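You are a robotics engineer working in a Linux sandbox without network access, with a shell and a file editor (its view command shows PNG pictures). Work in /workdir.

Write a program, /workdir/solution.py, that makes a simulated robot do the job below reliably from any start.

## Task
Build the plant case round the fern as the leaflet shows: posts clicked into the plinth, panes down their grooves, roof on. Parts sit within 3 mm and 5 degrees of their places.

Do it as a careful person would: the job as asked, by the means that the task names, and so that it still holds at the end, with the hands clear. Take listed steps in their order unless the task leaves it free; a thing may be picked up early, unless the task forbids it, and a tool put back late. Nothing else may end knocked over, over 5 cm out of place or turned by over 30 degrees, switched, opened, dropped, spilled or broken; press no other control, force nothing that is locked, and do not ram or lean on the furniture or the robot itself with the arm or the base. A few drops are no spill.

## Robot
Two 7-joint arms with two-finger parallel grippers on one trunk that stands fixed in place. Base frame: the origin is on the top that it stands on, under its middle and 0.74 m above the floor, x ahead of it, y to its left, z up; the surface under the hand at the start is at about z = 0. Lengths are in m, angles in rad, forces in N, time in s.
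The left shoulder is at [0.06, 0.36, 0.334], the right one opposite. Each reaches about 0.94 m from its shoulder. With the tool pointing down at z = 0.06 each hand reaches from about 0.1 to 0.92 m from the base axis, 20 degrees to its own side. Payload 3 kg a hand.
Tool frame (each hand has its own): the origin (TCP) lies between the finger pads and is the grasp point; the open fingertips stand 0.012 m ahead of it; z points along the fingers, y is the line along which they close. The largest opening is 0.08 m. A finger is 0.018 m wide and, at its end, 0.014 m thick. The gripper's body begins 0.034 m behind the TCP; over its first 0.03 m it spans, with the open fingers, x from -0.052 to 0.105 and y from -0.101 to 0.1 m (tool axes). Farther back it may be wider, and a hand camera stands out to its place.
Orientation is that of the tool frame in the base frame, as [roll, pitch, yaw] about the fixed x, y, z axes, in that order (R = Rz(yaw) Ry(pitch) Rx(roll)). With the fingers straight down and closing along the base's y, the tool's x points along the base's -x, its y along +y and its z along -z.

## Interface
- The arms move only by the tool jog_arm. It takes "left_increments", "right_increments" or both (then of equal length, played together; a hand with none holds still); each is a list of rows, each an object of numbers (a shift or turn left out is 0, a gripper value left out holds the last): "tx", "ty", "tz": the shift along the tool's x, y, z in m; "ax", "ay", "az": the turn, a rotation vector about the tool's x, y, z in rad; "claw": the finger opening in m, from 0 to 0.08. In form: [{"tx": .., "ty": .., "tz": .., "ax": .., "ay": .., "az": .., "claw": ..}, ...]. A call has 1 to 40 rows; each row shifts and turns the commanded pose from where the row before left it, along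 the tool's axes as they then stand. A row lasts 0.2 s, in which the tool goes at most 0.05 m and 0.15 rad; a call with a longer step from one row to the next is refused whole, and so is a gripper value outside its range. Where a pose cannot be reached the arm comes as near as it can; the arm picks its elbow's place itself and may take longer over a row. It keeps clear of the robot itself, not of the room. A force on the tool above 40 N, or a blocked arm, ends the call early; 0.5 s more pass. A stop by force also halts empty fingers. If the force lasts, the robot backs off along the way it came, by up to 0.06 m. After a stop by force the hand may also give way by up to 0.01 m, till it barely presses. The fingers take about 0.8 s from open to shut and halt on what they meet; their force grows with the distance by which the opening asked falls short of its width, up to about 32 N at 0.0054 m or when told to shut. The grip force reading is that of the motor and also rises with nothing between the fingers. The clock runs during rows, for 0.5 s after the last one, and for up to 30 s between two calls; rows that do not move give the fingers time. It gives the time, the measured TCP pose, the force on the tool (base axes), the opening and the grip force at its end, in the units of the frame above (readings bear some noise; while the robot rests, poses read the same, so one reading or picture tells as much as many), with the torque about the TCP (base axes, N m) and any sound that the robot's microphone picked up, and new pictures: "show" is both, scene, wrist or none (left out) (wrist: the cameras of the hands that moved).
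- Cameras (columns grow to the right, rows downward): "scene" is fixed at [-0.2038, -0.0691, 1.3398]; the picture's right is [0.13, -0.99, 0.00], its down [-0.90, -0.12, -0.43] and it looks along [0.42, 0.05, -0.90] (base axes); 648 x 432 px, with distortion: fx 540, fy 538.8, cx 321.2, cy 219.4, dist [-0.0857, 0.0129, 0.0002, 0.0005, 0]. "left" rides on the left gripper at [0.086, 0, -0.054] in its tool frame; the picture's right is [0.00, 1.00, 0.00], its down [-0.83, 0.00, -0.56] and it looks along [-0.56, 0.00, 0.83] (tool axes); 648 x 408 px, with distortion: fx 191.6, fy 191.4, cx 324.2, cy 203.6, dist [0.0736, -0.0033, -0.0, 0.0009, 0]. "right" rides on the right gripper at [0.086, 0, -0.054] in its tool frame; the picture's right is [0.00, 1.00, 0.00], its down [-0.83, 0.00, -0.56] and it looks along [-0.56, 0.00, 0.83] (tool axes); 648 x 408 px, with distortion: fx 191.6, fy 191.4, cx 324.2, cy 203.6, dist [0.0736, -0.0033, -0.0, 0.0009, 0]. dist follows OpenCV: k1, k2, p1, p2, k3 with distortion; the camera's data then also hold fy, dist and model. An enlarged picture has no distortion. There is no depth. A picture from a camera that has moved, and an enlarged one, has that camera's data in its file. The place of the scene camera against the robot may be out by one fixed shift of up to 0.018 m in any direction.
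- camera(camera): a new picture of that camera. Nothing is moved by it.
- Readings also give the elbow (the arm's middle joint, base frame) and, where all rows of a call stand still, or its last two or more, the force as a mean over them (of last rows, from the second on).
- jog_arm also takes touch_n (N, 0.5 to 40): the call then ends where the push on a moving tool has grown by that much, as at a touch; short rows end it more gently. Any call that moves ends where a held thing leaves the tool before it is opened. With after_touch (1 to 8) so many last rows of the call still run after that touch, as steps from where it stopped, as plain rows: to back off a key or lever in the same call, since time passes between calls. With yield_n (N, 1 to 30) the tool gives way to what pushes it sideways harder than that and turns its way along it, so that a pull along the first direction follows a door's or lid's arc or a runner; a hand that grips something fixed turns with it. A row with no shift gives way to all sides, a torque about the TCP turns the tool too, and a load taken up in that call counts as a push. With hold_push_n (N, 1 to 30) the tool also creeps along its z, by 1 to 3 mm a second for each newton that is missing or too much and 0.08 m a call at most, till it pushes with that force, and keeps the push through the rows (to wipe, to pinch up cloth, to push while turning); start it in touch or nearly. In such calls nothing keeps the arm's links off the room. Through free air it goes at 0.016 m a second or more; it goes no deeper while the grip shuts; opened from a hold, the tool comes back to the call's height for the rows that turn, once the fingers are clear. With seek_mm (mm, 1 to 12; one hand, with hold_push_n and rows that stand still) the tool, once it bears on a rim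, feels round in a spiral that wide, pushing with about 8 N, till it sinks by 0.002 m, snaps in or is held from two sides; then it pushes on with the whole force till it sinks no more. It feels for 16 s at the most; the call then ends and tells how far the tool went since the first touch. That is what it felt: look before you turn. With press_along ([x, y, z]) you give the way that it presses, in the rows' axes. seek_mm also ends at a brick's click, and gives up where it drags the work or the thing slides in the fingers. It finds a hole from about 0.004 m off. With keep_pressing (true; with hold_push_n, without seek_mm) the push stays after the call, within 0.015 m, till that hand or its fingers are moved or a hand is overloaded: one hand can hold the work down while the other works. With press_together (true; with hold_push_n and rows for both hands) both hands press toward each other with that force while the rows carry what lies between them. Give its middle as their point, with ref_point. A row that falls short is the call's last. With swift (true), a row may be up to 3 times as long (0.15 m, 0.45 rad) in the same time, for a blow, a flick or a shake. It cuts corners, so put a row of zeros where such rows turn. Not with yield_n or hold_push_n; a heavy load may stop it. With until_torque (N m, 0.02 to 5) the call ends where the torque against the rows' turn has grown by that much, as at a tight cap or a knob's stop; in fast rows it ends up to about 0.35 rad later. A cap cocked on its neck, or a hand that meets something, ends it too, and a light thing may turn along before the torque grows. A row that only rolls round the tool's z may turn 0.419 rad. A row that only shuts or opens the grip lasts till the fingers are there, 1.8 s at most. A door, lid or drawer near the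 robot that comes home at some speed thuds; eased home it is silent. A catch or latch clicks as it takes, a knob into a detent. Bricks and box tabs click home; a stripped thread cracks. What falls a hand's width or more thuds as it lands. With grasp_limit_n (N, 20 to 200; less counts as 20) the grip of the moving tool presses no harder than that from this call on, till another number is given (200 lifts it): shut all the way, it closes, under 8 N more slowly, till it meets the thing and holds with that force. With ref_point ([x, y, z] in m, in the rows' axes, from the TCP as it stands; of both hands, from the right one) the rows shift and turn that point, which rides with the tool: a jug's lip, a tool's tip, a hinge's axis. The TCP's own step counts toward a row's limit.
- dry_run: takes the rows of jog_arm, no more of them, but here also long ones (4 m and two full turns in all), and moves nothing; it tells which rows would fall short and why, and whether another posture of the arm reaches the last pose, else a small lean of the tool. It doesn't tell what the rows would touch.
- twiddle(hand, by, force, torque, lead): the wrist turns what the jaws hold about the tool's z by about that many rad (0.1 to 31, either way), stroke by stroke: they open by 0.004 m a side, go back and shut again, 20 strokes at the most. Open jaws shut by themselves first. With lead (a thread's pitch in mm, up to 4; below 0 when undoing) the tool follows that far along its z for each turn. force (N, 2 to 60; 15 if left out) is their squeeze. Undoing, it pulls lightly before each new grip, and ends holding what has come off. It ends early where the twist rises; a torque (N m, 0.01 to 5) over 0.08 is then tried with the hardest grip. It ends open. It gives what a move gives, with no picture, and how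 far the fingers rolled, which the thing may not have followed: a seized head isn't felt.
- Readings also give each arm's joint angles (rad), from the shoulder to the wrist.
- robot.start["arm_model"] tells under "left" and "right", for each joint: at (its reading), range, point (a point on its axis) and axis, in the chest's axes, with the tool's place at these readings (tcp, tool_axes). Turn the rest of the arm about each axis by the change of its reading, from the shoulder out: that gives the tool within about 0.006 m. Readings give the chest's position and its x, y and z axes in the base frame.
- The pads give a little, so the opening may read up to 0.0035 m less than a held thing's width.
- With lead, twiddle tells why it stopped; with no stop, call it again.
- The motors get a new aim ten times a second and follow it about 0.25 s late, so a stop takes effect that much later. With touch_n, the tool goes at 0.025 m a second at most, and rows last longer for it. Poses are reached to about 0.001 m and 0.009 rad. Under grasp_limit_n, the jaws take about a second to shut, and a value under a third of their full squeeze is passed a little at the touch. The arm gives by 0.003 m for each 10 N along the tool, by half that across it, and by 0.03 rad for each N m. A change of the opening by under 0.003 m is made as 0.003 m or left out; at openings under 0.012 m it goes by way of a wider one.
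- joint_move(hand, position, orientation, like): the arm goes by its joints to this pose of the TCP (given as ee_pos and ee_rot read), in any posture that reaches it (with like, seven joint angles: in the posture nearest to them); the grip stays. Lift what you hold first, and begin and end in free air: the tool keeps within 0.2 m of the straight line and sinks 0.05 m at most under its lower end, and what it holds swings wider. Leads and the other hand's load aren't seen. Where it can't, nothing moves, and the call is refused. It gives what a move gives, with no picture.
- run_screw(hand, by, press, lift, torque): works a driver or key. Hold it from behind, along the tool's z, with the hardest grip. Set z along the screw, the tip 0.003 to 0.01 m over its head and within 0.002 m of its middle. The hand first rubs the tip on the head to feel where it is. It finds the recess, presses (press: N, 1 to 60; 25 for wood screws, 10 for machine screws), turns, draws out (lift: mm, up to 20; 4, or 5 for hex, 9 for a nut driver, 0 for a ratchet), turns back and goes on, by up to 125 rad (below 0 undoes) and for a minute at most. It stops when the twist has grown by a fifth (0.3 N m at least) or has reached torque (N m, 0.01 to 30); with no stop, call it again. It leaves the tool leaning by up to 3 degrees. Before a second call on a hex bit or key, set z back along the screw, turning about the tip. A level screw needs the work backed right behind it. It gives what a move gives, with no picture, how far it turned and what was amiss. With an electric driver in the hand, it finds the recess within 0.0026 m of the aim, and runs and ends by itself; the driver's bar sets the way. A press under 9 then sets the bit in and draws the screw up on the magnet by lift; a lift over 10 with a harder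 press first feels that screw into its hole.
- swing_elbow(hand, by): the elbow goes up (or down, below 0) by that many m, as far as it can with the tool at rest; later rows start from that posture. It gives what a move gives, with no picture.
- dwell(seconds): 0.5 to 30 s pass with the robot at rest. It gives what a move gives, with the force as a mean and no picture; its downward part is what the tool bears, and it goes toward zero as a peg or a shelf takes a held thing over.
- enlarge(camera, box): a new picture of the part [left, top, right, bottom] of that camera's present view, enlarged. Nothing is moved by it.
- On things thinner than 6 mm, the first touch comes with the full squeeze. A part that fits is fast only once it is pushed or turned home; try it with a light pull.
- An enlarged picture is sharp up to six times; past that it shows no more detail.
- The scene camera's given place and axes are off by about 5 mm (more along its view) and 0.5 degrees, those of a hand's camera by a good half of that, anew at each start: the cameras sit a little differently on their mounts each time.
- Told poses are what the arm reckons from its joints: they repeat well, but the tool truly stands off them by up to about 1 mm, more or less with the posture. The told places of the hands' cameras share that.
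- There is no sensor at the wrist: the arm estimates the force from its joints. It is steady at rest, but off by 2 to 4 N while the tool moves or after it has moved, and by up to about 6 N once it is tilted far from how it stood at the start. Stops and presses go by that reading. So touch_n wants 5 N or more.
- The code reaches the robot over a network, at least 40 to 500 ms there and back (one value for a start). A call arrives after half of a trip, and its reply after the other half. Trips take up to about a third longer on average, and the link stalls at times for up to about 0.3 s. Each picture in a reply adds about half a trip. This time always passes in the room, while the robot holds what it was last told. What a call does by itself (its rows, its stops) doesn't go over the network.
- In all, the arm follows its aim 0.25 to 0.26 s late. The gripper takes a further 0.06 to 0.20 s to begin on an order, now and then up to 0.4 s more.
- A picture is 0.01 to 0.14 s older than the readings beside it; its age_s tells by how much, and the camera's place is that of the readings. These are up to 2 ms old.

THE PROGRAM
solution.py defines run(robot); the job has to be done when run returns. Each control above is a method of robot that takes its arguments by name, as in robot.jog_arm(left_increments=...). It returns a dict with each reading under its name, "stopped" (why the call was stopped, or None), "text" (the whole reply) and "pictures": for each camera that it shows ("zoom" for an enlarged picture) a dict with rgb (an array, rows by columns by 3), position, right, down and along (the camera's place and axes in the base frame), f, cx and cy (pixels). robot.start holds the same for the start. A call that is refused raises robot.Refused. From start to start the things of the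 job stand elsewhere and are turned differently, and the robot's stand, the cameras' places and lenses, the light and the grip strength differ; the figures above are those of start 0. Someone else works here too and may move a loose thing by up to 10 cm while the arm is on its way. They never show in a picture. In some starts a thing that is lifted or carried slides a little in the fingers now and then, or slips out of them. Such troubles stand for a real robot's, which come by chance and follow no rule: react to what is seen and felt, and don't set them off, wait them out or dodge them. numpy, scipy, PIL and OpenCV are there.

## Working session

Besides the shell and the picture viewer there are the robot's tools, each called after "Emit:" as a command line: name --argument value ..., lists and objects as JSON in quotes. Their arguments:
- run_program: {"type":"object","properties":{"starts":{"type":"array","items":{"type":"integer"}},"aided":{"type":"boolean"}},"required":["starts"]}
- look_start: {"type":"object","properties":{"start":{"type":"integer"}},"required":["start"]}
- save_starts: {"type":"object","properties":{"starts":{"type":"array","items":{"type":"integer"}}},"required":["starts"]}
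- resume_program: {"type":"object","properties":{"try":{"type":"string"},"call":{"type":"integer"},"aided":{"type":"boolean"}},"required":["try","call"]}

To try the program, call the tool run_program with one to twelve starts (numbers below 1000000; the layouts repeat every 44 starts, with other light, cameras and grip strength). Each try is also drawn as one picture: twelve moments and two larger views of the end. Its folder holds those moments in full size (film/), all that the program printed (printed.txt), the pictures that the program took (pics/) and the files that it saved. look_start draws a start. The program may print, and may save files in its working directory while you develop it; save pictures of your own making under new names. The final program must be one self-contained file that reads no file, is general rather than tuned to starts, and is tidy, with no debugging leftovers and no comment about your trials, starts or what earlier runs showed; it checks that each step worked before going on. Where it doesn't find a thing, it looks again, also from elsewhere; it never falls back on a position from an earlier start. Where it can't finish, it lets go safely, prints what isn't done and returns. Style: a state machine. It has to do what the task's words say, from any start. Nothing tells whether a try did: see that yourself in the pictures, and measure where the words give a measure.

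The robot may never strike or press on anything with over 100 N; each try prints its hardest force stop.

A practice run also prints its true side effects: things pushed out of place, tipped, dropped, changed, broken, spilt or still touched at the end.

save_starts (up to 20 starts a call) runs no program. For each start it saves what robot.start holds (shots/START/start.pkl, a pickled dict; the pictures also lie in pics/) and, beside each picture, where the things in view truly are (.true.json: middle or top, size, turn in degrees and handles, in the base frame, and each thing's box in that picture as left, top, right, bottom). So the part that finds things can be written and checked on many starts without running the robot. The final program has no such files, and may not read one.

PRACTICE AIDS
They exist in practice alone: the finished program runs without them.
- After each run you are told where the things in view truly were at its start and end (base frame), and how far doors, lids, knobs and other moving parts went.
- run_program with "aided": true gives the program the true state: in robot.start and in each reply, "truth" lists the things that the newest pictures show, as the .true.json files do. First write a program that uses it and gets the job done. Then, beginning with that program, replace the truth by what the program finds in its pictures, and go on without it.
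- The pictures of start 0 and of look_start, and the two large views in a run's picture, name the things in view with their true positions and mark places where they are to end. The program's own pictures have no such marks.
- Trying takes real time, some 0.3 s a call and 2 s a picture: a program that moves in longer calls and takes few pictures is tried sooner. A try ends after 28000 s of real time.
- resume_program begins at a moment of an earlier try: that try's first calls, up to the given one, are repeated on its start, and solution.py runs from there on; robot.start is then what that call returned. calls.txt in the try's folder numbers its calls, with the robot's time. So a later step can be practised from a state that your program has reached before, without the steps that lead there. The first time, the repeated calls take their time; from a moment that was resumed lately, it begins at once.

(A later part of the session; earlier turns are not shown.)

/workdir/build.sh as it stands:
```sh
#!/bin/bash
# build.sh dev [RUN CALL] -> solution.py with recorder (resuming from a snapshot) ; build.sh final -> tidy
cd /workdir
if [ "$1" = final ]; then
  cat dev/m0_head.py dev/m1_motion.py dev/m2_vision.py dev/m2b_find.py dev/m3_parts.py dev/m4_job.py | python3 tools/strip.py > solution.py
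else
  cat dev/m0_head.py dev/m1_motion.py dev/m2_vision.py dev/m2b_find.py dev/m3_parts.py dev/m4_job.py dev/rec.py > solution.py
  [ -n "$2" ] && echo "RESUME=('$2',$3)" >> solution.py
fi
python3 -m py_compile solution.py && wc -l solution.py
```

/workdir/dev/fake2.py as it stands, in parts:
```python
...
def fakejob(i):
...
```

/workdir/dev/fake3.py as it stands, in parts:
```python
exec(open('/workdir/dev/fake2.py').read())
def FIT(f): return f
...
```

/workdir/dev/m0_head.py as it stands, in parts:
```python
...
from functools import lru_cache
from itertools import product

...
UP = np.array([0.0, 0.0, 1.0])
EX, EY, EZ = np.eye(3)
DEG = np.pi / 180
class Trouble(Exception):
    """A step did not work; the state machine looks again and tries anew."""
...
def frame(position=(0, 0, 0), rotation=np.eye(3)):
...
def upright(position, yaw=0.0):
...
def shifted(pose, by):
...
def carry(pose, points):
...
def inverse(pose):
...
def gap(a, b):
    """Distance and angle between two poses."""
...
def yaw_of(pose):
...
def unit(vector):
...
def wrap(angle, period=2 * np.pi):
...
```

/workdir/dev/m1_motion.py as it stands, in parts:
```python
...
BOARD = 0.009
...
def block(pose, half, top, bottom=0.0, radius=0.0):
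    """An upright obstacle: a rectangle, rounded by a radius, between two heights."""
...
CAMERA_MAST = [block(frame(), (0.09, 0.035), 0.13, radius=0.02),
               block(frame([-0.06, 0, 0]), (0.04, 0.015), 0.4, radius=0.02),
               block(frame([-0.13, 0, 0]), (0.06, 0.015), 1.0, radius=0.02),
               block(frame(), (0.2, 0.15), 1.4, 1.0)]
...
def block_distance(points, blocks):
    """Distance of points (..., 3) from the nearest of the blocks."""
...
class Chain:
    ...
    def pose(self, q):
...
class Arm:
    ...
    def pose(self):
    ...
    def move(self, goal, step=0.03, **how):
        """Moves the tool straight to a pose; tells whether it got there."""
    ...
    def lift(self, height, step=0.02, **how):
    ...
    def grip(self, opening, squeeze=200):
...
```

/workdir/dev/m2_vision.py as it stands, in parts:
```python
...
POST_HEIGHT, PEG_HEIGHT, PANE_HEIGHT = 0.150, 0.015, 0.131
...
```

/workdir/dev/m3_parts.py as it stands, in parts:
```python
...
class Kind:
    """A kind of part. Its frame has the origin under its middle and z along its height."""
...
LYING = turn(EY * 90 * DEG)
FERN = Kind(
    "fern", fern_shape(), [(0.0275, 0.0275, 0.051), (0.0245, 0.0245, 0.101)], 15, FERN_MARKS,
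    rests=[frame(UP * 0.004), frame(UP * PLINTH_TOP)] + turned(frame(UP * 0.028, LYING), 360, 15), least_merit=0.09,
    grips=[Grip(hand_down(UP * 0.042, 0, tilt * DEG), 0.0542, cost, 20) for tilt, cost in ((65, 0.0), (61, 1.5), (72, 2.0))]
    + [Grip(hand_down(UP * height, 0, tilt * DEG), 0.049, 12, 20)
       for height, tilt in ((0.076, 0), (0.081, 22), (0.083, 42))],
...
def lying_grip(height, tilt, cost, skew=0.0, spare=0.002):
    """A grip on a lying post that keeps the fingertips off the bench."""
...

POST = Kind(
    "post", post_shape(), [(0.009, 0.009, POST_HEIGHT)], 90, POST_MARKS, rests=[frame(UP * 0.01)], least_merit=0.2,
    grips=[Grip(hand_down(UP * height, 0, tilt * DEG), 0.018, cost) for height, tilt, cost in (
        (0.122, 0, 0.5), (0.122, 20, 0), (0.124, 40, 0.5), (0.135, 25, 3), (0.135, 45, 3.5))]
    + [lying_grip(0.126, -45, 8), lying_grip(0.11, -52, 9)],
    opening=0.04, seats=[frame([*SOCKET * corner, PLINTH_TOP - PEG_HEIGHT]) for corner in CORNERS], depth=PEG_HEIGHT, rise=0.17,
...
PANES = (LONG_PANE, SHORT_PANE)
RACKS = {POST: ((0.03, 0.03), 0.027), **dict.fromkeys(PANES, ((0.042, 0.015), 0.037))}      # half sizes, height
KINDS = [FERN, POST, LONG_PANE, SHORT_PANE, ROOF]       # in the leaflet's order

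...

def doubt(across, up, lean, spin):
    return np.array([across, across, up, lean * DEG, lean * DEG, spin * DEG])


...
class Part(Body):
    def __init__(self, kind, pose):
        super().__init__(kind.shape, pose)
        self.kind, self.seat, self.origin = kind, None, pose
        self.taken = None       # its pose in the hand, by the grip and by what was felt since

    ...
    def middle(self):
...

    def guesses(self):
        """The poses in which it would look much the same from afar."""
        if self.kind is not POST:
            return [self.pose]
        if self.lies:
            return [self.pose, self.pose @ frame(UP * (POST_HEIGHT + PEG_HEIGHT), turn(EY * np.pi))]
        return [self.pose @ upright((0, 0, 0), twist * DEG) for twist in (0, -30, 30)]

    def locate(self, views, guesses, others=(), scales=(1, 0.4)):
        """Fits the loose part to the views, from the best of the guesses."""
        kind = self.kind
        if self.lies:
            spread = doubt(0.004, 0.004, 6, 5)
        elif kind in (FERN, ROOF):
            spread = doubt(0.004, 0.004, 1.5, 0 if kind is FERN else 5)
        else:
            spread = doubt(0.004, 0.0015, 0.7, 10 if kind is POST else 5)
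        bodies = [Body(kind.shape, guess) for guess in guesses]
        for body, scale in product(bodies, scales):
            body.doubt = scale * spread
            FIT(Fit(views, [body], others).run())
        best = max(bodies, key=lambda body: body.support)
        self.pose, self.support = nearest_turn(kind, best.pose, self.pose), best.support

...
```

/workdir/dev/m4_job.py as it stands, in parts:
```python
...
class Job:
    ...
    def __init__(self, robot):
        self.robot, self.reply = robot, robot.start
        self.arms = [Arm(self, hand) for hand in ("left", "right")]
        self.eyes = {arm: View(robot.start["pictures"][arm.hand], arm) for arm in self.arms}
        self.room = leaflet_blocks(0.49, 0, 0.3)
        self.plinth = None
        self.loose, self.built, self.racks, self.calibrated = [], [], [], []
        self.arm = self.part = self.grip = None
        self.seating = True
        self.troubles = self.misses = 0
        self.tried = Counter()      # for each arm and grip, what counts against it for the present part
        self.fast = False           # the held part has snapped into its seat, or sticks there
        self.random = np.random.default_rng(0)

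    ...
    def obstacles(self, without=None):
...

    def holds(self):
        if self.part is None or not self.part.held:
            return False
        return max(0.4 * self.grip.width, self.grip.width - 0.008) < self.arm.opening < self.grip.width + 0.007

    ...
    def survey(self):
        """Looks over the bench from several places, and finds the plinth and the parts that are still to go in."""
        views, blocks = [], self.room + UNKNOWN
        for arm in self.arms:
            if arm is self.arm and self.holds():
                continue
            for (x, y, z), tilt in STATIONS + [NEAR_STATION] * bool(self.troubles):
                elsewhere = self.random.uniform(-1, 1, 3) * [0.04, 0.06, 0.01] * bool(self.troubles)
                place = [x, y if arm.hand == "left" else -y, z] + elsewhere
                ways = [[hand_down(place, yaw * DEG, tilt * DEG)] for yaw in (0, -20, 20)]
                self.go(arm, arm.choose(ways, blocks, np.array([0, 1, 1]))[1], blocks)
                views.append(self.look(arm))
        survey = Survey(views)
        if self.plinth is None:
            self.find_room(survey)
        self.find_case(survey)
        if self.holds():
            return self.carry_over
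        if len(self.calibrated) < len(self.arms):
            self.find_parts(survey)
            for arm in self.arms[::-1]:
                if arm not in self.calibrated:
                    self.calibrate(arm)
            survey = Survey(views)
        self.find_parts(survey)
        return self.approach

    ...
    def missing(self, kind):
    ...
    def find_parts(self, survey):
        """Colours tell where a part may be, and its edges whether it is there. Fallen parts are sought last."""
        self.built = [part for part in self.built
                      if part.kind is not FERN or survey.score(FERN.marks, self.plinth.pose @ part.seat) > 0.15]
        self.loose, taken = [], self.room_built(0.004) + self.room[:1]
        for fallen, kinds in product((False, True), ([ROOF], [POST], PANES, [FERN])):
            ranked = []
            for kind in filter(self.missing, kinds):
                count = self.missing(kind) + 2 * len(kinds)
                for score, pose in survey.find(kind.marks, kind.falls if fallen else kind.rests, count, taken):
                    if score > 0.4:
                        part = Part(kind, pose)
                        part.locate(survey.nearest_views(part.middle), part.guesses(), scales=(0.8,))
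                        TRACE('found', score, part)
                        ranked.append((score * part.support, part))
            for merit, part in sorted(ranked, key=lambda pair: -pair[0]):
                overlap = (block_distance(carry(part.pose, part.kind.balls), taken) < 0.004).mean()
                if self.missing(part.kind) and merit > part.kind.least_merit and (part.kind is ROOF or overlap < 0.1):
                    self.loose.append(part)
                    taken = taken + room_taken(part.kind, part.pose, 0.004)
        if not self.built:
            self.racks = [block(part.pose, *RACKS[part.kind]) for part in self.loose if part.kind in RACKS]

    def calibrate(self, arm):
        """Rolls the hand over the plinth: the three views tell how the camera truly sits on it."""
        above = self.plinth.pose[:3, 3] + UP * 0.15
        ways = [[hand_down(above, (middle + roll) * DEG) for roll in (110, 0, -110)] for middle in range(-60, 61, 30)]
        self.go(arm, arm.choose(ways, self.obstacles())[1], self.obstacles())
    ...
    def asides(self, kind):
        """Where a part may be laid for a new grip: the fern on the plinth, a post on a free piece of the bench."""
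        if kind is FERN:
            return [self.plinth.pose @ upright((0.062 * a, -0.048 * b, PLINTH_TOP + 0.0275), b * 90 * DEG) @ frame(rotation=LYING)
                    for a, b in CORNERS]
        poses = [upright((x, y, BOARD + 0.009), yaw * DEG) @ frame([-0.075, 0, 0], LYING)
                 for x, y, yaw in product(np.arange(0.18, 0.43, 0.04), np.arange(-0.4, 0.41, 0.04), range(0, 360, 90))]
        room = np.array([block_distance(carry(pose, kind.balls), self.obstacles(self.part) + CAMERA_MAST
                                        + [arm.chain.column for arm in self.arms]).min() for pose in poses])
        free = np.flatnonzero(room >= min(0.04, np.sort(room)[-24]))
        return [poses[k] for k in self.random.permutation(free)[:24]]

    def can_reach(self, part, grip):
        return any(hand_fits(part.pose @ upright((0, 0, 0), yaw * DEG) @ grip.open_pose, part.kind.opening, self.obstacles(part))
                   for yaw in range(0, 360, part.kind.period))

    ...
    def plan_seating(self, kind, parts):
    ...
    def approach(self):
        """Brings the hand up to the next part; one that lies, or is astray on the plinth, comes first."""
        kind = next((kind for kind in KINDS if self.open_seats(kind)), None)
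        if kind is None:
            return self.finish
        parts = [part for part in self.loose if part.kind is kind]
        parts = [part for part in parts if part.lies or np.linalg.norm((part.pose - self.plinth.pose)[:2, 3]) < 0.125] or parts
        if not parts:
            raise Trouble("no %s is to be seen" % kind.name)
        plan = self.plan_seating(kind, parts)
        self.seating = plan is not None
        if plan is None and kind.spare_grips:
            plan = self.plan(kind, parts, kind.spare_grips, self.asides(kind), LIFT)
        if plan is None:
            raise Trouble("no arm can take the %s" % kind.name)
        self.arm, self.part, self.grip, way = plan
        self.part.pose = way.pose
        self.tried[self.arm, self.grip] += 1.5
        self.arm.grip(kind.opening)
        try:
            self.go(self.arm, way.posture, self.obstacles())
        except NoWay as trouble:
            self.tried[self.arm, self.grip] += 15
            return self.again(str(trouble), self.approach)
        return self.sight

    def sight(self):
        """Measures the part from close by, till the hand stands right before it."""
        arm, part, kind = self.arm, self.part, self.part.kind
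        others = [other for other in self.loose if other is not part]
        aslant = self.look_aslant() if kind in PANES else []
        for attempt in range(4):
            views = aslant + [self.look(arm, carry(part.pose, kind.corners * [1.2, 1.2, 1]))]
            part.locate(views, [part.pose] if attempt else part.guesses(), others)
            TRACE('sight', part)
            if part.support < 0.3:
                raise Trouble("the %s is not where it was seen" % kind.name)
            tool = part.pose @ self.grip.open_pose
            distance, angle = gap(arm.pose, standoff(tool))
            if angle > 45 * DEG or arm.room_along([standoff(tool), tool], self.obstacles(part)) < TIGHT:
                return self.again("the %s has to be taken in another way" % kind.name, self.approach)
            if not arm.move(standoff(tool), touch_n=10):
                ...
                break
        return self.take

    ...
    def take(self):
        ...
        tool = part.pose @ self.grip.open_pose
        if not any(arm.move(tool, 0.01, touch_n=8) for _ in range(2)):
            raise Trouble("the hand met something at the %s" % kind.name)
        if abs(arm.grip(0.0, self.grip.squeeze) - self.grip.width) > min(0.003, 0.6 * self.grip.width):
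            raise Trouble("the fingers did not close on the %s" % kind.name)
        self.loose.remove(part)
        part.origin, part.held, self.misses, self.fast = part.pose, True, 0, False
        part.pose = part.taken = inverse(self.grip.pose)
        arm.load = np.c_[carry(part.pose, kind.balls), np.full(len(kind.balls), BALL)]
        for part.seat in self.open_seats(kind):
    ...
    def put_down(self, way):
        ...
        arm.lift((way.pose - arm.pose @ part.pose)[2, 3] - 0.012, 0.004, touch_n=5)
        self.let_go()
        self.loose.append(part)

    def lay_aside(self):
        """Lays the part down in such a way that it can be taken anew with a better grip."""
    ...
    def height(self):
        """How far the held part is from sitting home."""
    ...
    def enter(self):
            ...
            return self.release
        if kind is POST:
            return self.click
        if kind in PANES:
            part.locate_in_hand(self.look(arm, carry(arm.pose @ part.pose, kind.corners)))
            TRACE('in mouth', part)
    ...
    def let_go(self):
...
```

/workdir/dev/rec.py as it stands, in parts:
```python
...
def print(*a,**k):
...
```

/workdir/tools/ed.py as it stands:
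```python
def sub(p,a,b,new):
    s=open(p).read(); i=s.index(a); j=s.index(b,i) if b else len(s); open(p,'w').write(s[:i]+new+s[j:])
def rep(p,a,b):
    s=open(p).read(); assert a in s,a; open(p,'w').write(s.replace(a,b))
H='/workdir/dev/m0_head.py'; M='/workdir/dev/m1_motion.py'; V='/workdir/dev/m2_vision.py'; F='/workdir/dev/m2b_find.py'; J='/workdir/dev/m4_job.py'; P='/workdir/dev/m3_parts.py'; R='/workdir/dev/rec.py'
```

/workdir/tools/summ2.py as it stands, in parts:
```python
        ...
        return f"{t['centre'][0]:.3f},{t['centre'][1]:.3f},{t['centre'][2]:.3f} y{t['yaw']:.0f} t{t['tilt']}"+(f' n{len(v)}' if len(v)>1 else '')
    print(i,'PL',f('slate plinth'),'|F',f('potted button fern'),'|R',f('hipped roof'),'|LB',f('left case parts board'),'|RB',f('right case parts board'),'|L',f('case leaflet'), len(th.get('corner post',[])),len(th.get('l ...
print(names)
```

```bash
cd /workdir && cat > /tmp/e8.py <<'EOF'
exec(open('/workdir/tools/ed.py').read())
rep(P,'''KINDS = [FERN,''','''BOARD_HALF = (0.16, 0.15)
BOARD_BEYOND = {(POST,): 0.105, PANES: -0.0365}     # how far a board's middle lies beyond the middle of the row on it
KINDS = [FERN,''')
rep(P,'''def doubt(across''','''def board_under(row, beyond):
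    """The board that carries a row of parts, as a block without top or bottom."""
    yaw = np.median([wrap(yaw_of(part.pose), 90 * DEG) for part in row])
    middles = np.array([part.middle for part in row])
    along = np.linalg.svd(middles - middles.mean(0))[2][0]
    if len(row) > 2:
        yaw = wrap(np.arctan2(along[1], along[0]), 90 * DEG)
    return block(upright(middles.mean(0), yaw) @ frame(EX * beyond), BOARD_HALF, 1, -1)


def doubt(across''')
rep(P,'''    yaw = np.median([wrap(yaw_of(part.pose), 90 * DEG) for part in row])
    middles = np.array([part.middle for part in row])
    along = np.linalg.svd(middles - middles.mean(0))[2][0]
    if len(row) > 2:
        yaw = wrap(np.arctan2(along[1], along[0]), 90 * DEG)
''','''    middles = np.array([part.middle for part in row])
    along = np.linalg.svd(middles - middles.mean(0))[2][0]
    yaw = wrap(np.arctan2(along[1], along[0]), 90 * DEG)
''')
rep(P,'''        self.taken = None ''','''        self.flat = False       # it lies with its whole length on a level surface
        self.taken = None ''')
rep(P,'''    def guesses(self):''','''    def square_up(self):
        """A lying post has two faces upright, and one that lies flat is level."""
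        axis = unit(self.pose[:3, 2] * [1, 1, not self.flat])
        side = unit(np.cross(UP, axis))
        self.pose = frame(self.middle - axis * POST_HEIGHT / 2, np.c_[np.cross(side, axis), side, axis])

    def guesses(self):''')
rep(P,'''            spread = doubt(0.004, 0.004, 6, 5)''','''            spread = doubt(0.004, 0.002, 0.3, 5) if self.flat else doubt(0.004, 0.004, 6, 5)''')
rep(J,"self.loose, self.built, self.racks, self.calibrated = [], [], [], []","self.loose, self.built, self.racks, self.boards, self.calibrated = [], [], [], [], []")
rep(J,'''    def holds(self):''','''    def floor_under(self, poses, without):
        """For posts lying at these poses: the height of the one level surface that is under each (or nan), and the room round it."""
        points = np.array([carry(pose, POST.balls) for pose in poses])
        edge = block_distance(points, self.boards) if len(self.boards) == len(BOARD_BEYOND) else 0 * points[..., 0]
        floor = np.where(edge.min(1) > 0.018, 0, np.where(edge.max(1) < -0.008, BOARD, np.nan))
        return floor, block_distance(points, self.obstacles(without) + CAMERA_MAST + [arm.chain.column for arm in self.arms]).min(1)

    def bed_down(self, part):
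        """Puts right what is known of a lying post without a picture."""
        if part.kind is POST and part.lies:
            (floor,), (room,) = self.floor_under([part.pose], part)
            part.flat = abs(part.middle[2] - 0.009 - floor) < 0.008 and room > 0.008 and abs(part.pose[2, 2]) < 0.14
            part.square_up()

    def holds(self):''')
rep(J,'''        self.find_parts(survey)
        return self.approach
''','''        self.find_parts(survey)
        if any(map(self.missing, KINDS)) and not self.troubles:
            raise Trouble("some part is not to be seen")
        return self.approach
''')
rep(J,'''count = self.missing(kind) + 2 * len(kinds)''','''count = self.missing(kind) + 2 * len(kinds) + 7 * fallen''')
rep(J,'''            self.racks = [block(part.pose, *RACKS[part.kind]) for part in self.loose if part.kind in RACKS]
''','''            self.racks = [block(part.pose, *RACKS[part.kind]) for part in self.loose if part.kind in RACKS]
            rows = {beyond: [part for part in self.loose if part.kind in kinds] for kinds, beyond in BOARD_BEYOND.items()}
            self.boards = [board_under(row, beyond) for beyond, row in rows.items() if len(row) > 2]
        for part in self.loose:
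            self.bed_down(part)
''')
sub(J,'        poses = [upright((x, y, BOARD + 0.009)','    def can_reach','''        poses = [upright((x, y, 0.009), yaw * DEG) @ frame([-POST_HEIGHT / 2, 0, 0], LYING)
                 for x, y, yaw in product(np.arange(0.14, 0.48, 0.03), np.arange(-0.45, 0.46, 0.03), range(0, 360, 45))]
        floor, room = self.floor_under(poses, self.part)
        free = [shifted(poses[k], UP * floor[k]) for k in self.random.permutation(len(poses)) if floor[k] >= 0 and room[k] > 0.035]
        return list(islice((pose for pose in free if self.can_reach(Part(kind, pose), FLAT_GRIP)), 24))

''')
rep(H,'from itertools import product','from itertools import islice, product')
rep(P,'''POST = Kind(
''','''FLAT_GRIP = lying_grip(0.126, -45, 8)
POST = Kind(
''')
rep(P,"    + [lying_grip(0.126, -45, 8), lying_grip(0.11, -52, 9)],","    + [FLAT_GRIP, lying_grip(0.11, -52, 9)],")
rep(J,'''        plan = self.plan_seating(kind, parts)
        self.seating''','''        plan = self.plan_seating(kind, [part for part in parts if part.flat or not (kind is POST and part.lies)])
        self.seating''')
rep(J,'''            part.locate(views, [part.pose] if attempt else part.guesses(), others)
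''','''            part.locate(views, [part.pose] if attempt else part.guesses(), others)
            self.bed_down(part)
''')
rep(J,'''        if not any(arm.move(tool, 0.01, touch_n=8) for _ in range(2)):
            raise Trouble("the hand met something at the %s" % kind.name)
''','''        if not any(arm.move(tool, 0.01, touch_n=8) for _ in range(2)):
            if self.seating or gap(arm.pose, tool)[0] > 0.01:       # a shallow grip will do for laying it aside
                raise Trouble("the hand met something at the %s" % kind.name)
            arm.lift(0.001)
''')
rep(J,'''        part.pose = part.taken = inverse(self.grip.pose)
''','''        part.pose = part.taken = shifted(inverse(self.grip.pose), (inverse(arm.aim) @ tool)[:3, 3])
''')
rep(J,'''        self.let_go()
        self.loose.append(part)
''','''        self.let_go()
        self.loose.append(part)
        self.bed_down(part)
''')
rep(J,'''        if kind is POST:
            return self.click
        if kind in PANES:''','''        if kind is POST:
            on_rim = self.height() > kind.depth - 0.0035 and self.misses % 3 != 2
            return self.back_out if on_rim else self.click
        if kind in PANES:''')
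EOF
python3 /tmp/e8.py; ./build.sh dev; cat > /tmp/as.py <<'EOF'
exec(open('/workdir/dev/fake2.py').read())
for i in map(int,sys.argv[1:]):
    j=fakejob(i); t=time.time()
    j.racks=[block(p.pose,*RACKS[p.kind]) for p in j.loose if p.kind in RACKS]
    rows={b:[p for p in j.loose if p.kind in k] for k,b in BOARD_BEYOND.items()}; j.boards=[board_under(r,b) for b,r in rows.items() if len(r)>2]
    if len(j.boards)<2 or len(j.loose)<9: print(i,'incomplete truth'); continue
    err=[np.round((np.array(b[:2])-j.th[n][0]['centre'][:2])*1000) if n in j.th else None for b,n in zip(j.boards,('left case parts board','right case parts board'))]
    j.loose=[p for p in j.loose if p.kind is not FERN]; f=Part(FERN,frame()); f.seat=FERN.seats[0]; j.built=[f]; out=[]
    rnd=np.random.default_rng(i); seats=[POST.seats[k] for k in rnd.permutation(4)]
    for k in range(4):
        p=[p for p in j.loose if p.kind is POST][0]; j.loose.remove(p); j.part=p
        if k in (0,3):
            A=j.asides(POST); pl=A and j.plan_seating(POST,[Part(POST,a) for a in A])
            out.append('%d places '%len(A)+('%s g%d at %s'%(pl[0].hand[0],POST.grips.index(pl[2]),pl[1].middle.round(2)) if pl else 'NONE'))
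        p.seat=seats[k]; j.built.append(p)
    print(i,err,out,'%.0fs'%(time.time()-t),flush=True)
EOF
(python3 /tmp/as.py 0 1 2 3 4 6 7 8 9 10 > /tmp/a.txt &  python3 /tmp/as.py 11 13 14 15 16 17 18 19 21 22 > /tmp/b.txt; wait); cat /tmp/a.txt /tmp/b.txt | cut -c1-200
```

```text
1866 solution.py
0 [array([-0.,  0.]), array([0., 0.])] ['24 places l g5 at [0.38 0.15 0.02]', '24 places l g5 at [ 0.23 -0.33  0.02]'] 12s
1 [array([ 0., -0.]), array([0., 0.])] ['24 places r g5 at [ 0.26 -0.27  0.02]', '24 places l g5 at [ 0.23 -0.3   0.02]'] 11s
2 [array([ 0., -0.]), array([0., 0.])] ['24 places r g5 at [ 0.23 -0.3   0.02]', '24 places r g5 at [ 0.23 -0.15  0.01]'] 12s
3 [array([-0., -0.]), array([-1.,  0.])] ['24 places r g5 at [ 0.23 -0.3   0.02]', '24 places l g5 at [0.23 0.45 0.01]'] 12s
4 [array([ 0., -1.]), array([0., 0.])] ['24 places l g5 at [ 0.35 -0.09  0.02]', '24 places r g5 at [ 0.41 -0.42  0.01]'] 12s
6 [array([-0.,  1.]), array([0., 0.])] ['24 places r g5 at [ 0.23 -0.3   0.02]', '24 places l g5 at [0.32 0.45 0.01]'] 10s
7 [array([ 0., -1.]), array([-1.,  0.])] ['24 places r g5 at [ 0.23 -0.3   0.02]', '24 places l g5 at [ 0.23 -0.33  0.02]'] 11s
8 [array([-0.,  1.]), array([-1.,  0.])] ['24 places r g5 at [ 0.26 -0.27  0.02]', '24 places r g5 at [ 0.23 -0.27  0.02]'] 12s
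9 [array([-0., -0.]), array([0., 0.])] ['24 places r g5 at [ 0.26 -0.27  0.02]', '24 places r g5 at [ 0.23 -0.3   0.02]'] 11s
10 [None, array([-1.,  0.])] ['24 places r g5 at [ 0.23 -0.3   0.02]', '24 places l g5 at [ 0.17 -0.15  0.01]'] 10s
11 [array([-0.,  0.]), array([-1.,  0.])] ['24 places r g5 at [ 0.23 -0.3   0.02]', '24 places r g5 at [ 0.23 -0.3   0.02]'] 11s
13 [array([-0., -0.]), array([-1.,  0.])] ['24 places r g5 at [ 0.23 -0.3   0.02]', '24 places r g5 at [0.44 0.39 0.02]'] 12s
14 [array([-0.,  0.]), None] ['24 places r g5 at [ 0.26 -0.27  0.02]', '24 places r g5 at [ 0.23 -0.27  0.02]'] 11s
15 [array([0., 0.]), array([-1.,  0.])] ['24 places r g5 at [ 0.26 -0.39  0.02]', '24 places l g5 at [ 0.17 -0.15  0.01]'] 11s
16 [None, array([-1.,  0.])] ['24 places r g5 at [ 0.23 -0.3   0.02]', '24 places r g5 at [ 0.23 -0.3   0.02]'] 10s
17 [array([0., 0.]), array([-1.,  0.])] ['24 places l g5 at [ 0.32 -0.15  0.02]', '24 places r g5 at [ 0.2  -0.27  0.02]'] 11s
18 [array([-0., -0.]), array([-1.,  0.])] ['24 places r g5 at [ 0.26 -0.27  0.02]', '24 places l g5 at [ 0.32 -0.21  0.02]'] 10s
19 [array([-0.,  0.]), array([0., 0.])] ['24 places r g5 at [ 0.23 -0.3   0.02]', '24 places l g5 at [0.32 0.45 0.01]'] 11s
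21 [array([-0.,  1.]), None] ['24 places r g5 at [ 0.26 -0.27  0.02]', '24 places r g5 at [ 0.26 -0.24  0.02]'] 10s
22 [array([0., 0.]), array([-1.,  0.])] ['24 places r g5 at [ 0.26 -0.27  0.02]', '24 places r g5 at [ 0.26 -0.24  0.02]'] 11s
```

```bash
cd /workdir && cat build.sh && wc -l dev/m*.py dev/rec.py && cat dev/rec.py && ls runs 2>/dev/null | tail -5; ls
```

```text
#!/bin/bash
# build.sh dev [RUN CALL] -> solution.py with recorder (resuming from a snapshot) ; build.sh final -> tidy
cd /workdir
if [ "$1" = final ]; then
  cat dev/m0_head.py dev/m1_motion.py dev/m2_vision.py dev/m2b_find.py dev/m3_parts.py dev/m4_job.py | python3 tools/strip.py > solution.py
else
  cat dev/m0_head.py dev/m1_motion.py dev/m2_vision.py dev/m2b_find.py dev/m3_parts.py dev/m4_job.py dev/rec.py > solution.py
  [ -n "$2" ] && echo "RESUME=('$2',$3)" >> solution.py
fi
python3 -m py_compile solution.py && wc -l solution.py
   88 dev/m0_head.py
  355 dev/m1_motion.py
  365 dev/m2_vision.py
  143 dev/m2b_find.py
  235 dev/m3_parts.py
  602 dev/m4_job.py
   78 dev/rec.py
 1866 total

# ---- development only: records pictures and calls
import pickle, time, sys, warnings; warnings.simplefilter('ignore')
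np.set_printoptions(precision=4,suppress=True,linewidth=200)
LOG=open('log.txt','w'); REC=[None]
def _pp(p): return '%s rot %s'%(np.round(p[:3,3]*1000,1),np.round(Rotation.from_matrix(p[:3,:3]).as_euler('xyz',degrees=True),2))
def _s(x):
    if isinstance(x,Body): return '<%s %s%s sup %.2f/%.0f>'%(x.kind.name if hasattr(x,'kind') else 'case','held ' if x.held else '',_pp(x.pose),x.support,x.seen)
    if isinstance(x,np.ndarray) and x.shape==(4,4): return _pp(x)
    if isinstance(x,(float,np.floating)): return '%.4f'%x
    return str(x)
NAMES={'fern':'potted button fern','post':'corner post','roof':'hipped roof','long pane':'long pane','short pane':'short pane','case':'slate plinth'}
def TRACE(*a):
    print('  #',*[_s(x) for x in a],file=LOG,flush=True)
    r=REC[0]
    for x in a:
        if isinstance(x,Body) and r.last.get('truth'):
            k=getattr(x,'kind',None); P=r.job.arm.pose@x.pose if x.held else x.pose; c=carry(P,[0,0,k.size[2]/2 if k else .015])
            T=[t for t in r.last['truth'] if t['name']==NAMES[k.name if k else 'case']]
            if T:
                t=min(T,key=lambda t:np.linalg.norm(t['centre']-c))
                print('    truth',t['name'],t['centre'],'yaw',t['yaw'],'tilt',t['tilt'],'mine-true',np.round((c-t['centre'])*1000,1),'yaw %.1f tilt %.1f'%(yaw_of(P)/DEG,lean_of(P)/DEG),file=LOG,flush=True)
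def FIT(f):
    r=REC[0]
    pickle.dump([(t.view.n,t.pixels,(lambda w,s:s*np.exp(-(w/t.sigma)**2/4))(*t.match(np.zeros(len(f.state)),3))) for t in f.last],open('f%03d.pkl'%r.n,'wb'))
    return f
_vi=View.__init__
def _vi2(s,*a): _vi(s,*a); s.n=REC[0].n
View.__init__=_vi2
class Recorder:
    def __init__(s,robot):
        s.robot=robot; s.start=robot.start; s.Refused=robot.Refused; s.last=dict(robot.start); s.n=0; s.job=None; REC[0]=s; s.seen={}
    def __getattr__(s,name):
        def call(**kw):
            f=sys._getframe(1); names=[]
            while f: names.append(f.f_code.co_name); f=f.f_back
            label=names[names.index('run')-1]
            s.n+=1
            try: r=getattr(s.robot,name)(**kw)
            except s.Refused as e: print(s.n,label,name,'REFUSED',e,{k:np.round(v,2) for k,v in kw.items() if k in('position','like')},'from',np.round(s.last[kw['hand']+'_joint angles'],2) if 'hand' in kw else '',file=LOG,flush=True); s.n-=1; raise
            s.last={**s.last,**r}
            for cam,pic in (r.get('pictures') or {}).items():
                p=dict(pic); p['rgb']=cv2.imencode('.png',pic['rgb'][:,:,::-1])[1]; hand=kw.get('camera',cam); j=s.job
                state=dict(plinth=j.plinth and j.plinth.pose,part=j.part and (j.part.kind.name,j.part.pose,j.part.held),built=[(b.kind.name,b.seat) for b in j.built],loose=[(b.kind.name,b.pose) for b in j.loose])
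                pickle.dump(dict(pic=p,hand=hand,label=label,state=state,mount=next((a.mount for a in j.arms if a.hand==hand),np.eye(4)),rep={k:v for k,v in s.last.items() if k not in('pictures','arm_model','text')}),open('v%03d.pkl'%s.n,'wb'))
            h=kw.get('hand') or ('left' if 'left_increments' in kw else 'right' if 'right_increments' in kw else None)
            how={k:v for k,v in kw.items() if k in('touch_n','box','camera')}
            if h:
                A=[a for a in s.job.arms if a.hand==h][0]; E=(np.array(r[h+'_ee_pos'])-(kw['position'] if 'position' in kw else A.aim[:3,3]))*1000
                how['e']=' '.join('%.1f'%e for e in E)
            if h: print(s.n,label,name[:3],h,'t',r['t'],r[h+'_ee_pos'],r[h+'_ee_rot'],'F',r[h+'_contact_force'],'o',r[h+'_opening'],how or '',(r['stopped'] or '').split(';')[0][:130],'HEARD '+r['heard'] if r.get('heard') else '',file=LOG,flush=True)
            else: print(s.n,label,name,how,'HEARD '+r['heard'] if r.get('heard') else '',file=LOG,flush=True)
            return r
        return call
_print=print
def print(*a,**k):
    _print(*a,**k)
    if 'file' not in k: _print('!!',*a,file=LOG,flush=True)
RESUME=None; FIRST='approach'
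def snapshot(j):
    ix=lambda L,x:[k for k,y in enumerate(L) if y is x][0]
    pickle.dump(dict(start=j.robot.start,plinth=j.plinth.pose,room=j.room,racks=j.racks,loose=[(ix(KINDS,p.kind),p.pose) for p in j.loose],built=[(ix(KINDS,p.kind),ix(p.kind.seats,p.seat),p.pose) for p in j.built],
        arms=[(a.mount,a.aim) for a in j.arms],n=j.robot.n,arm=j.arm and ix(j.arms,j.arm),last={k:v for k,v in j.robot.last.items() if k!='pictures'}) | dict(start=None),open('s%03d.pkl'%j.robot.n,'wb'))
_ap=Job.approach
def approach(j): snapshot(j); return _ap(j)
Job.approach=approach
def run(robot):
    r=Recorder(robot)
    if RESUME:
        S=pickle.load(open('/workdir/runs/%s/s%03d.pkl'%RESUME,'rb')); r.start=pickle.load(open('/workdir/runs/%s/start.pkl'%RESUME[0],'rb')); r.last={**S['last'],**r.last}; r.n=S['n']
    pickle.dump(r.start,open('start.pkl','wb'))
    j=Job(r); r.job=j
    if RESUME:
        j.reply={**j.reply,**r.last}; j.plinth=Body(plinth_shape(),S['plinth']); j.room=S['room']; j.racks=S.get('racks') or [block(p,*RACKS[KINDS[k]]) for k,p in pickle.load(open('/workdir/runs/%s/s031.pkl'%RESUME[0],'rb'))['loose'] if KINDS[k] in RACKS]; j.loose=[Part(KINDS[k],p) for k,p in S['loose']]; j.calibrated=list(j.arms)
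        for k,s,p in S['built']: b=Part(KINDS[k],p); b.seat=KINDS[k].seats[s]; j.built.append(b)
        for a,(m,aim) in zip(j.arms,S['arms']): a.mount,a.aim=m,aim
        j.arm=None if S['arm'] is None else j.arms[S['arm']]; j.begin=getattr(j,FIRST)
    j.run(); import resource; print('t',r.last['t'],'calls',r.n,'cpu %.0f'%time.process_time(),'MB',resource.getrusage(0).ru_maxrss//1024)
025_start4
025_start41
025_start7
025_start8
025_start9
__pycache__
bak
build.sh
dev
pics
runs
shots
solution.py
start0
tools
view
```

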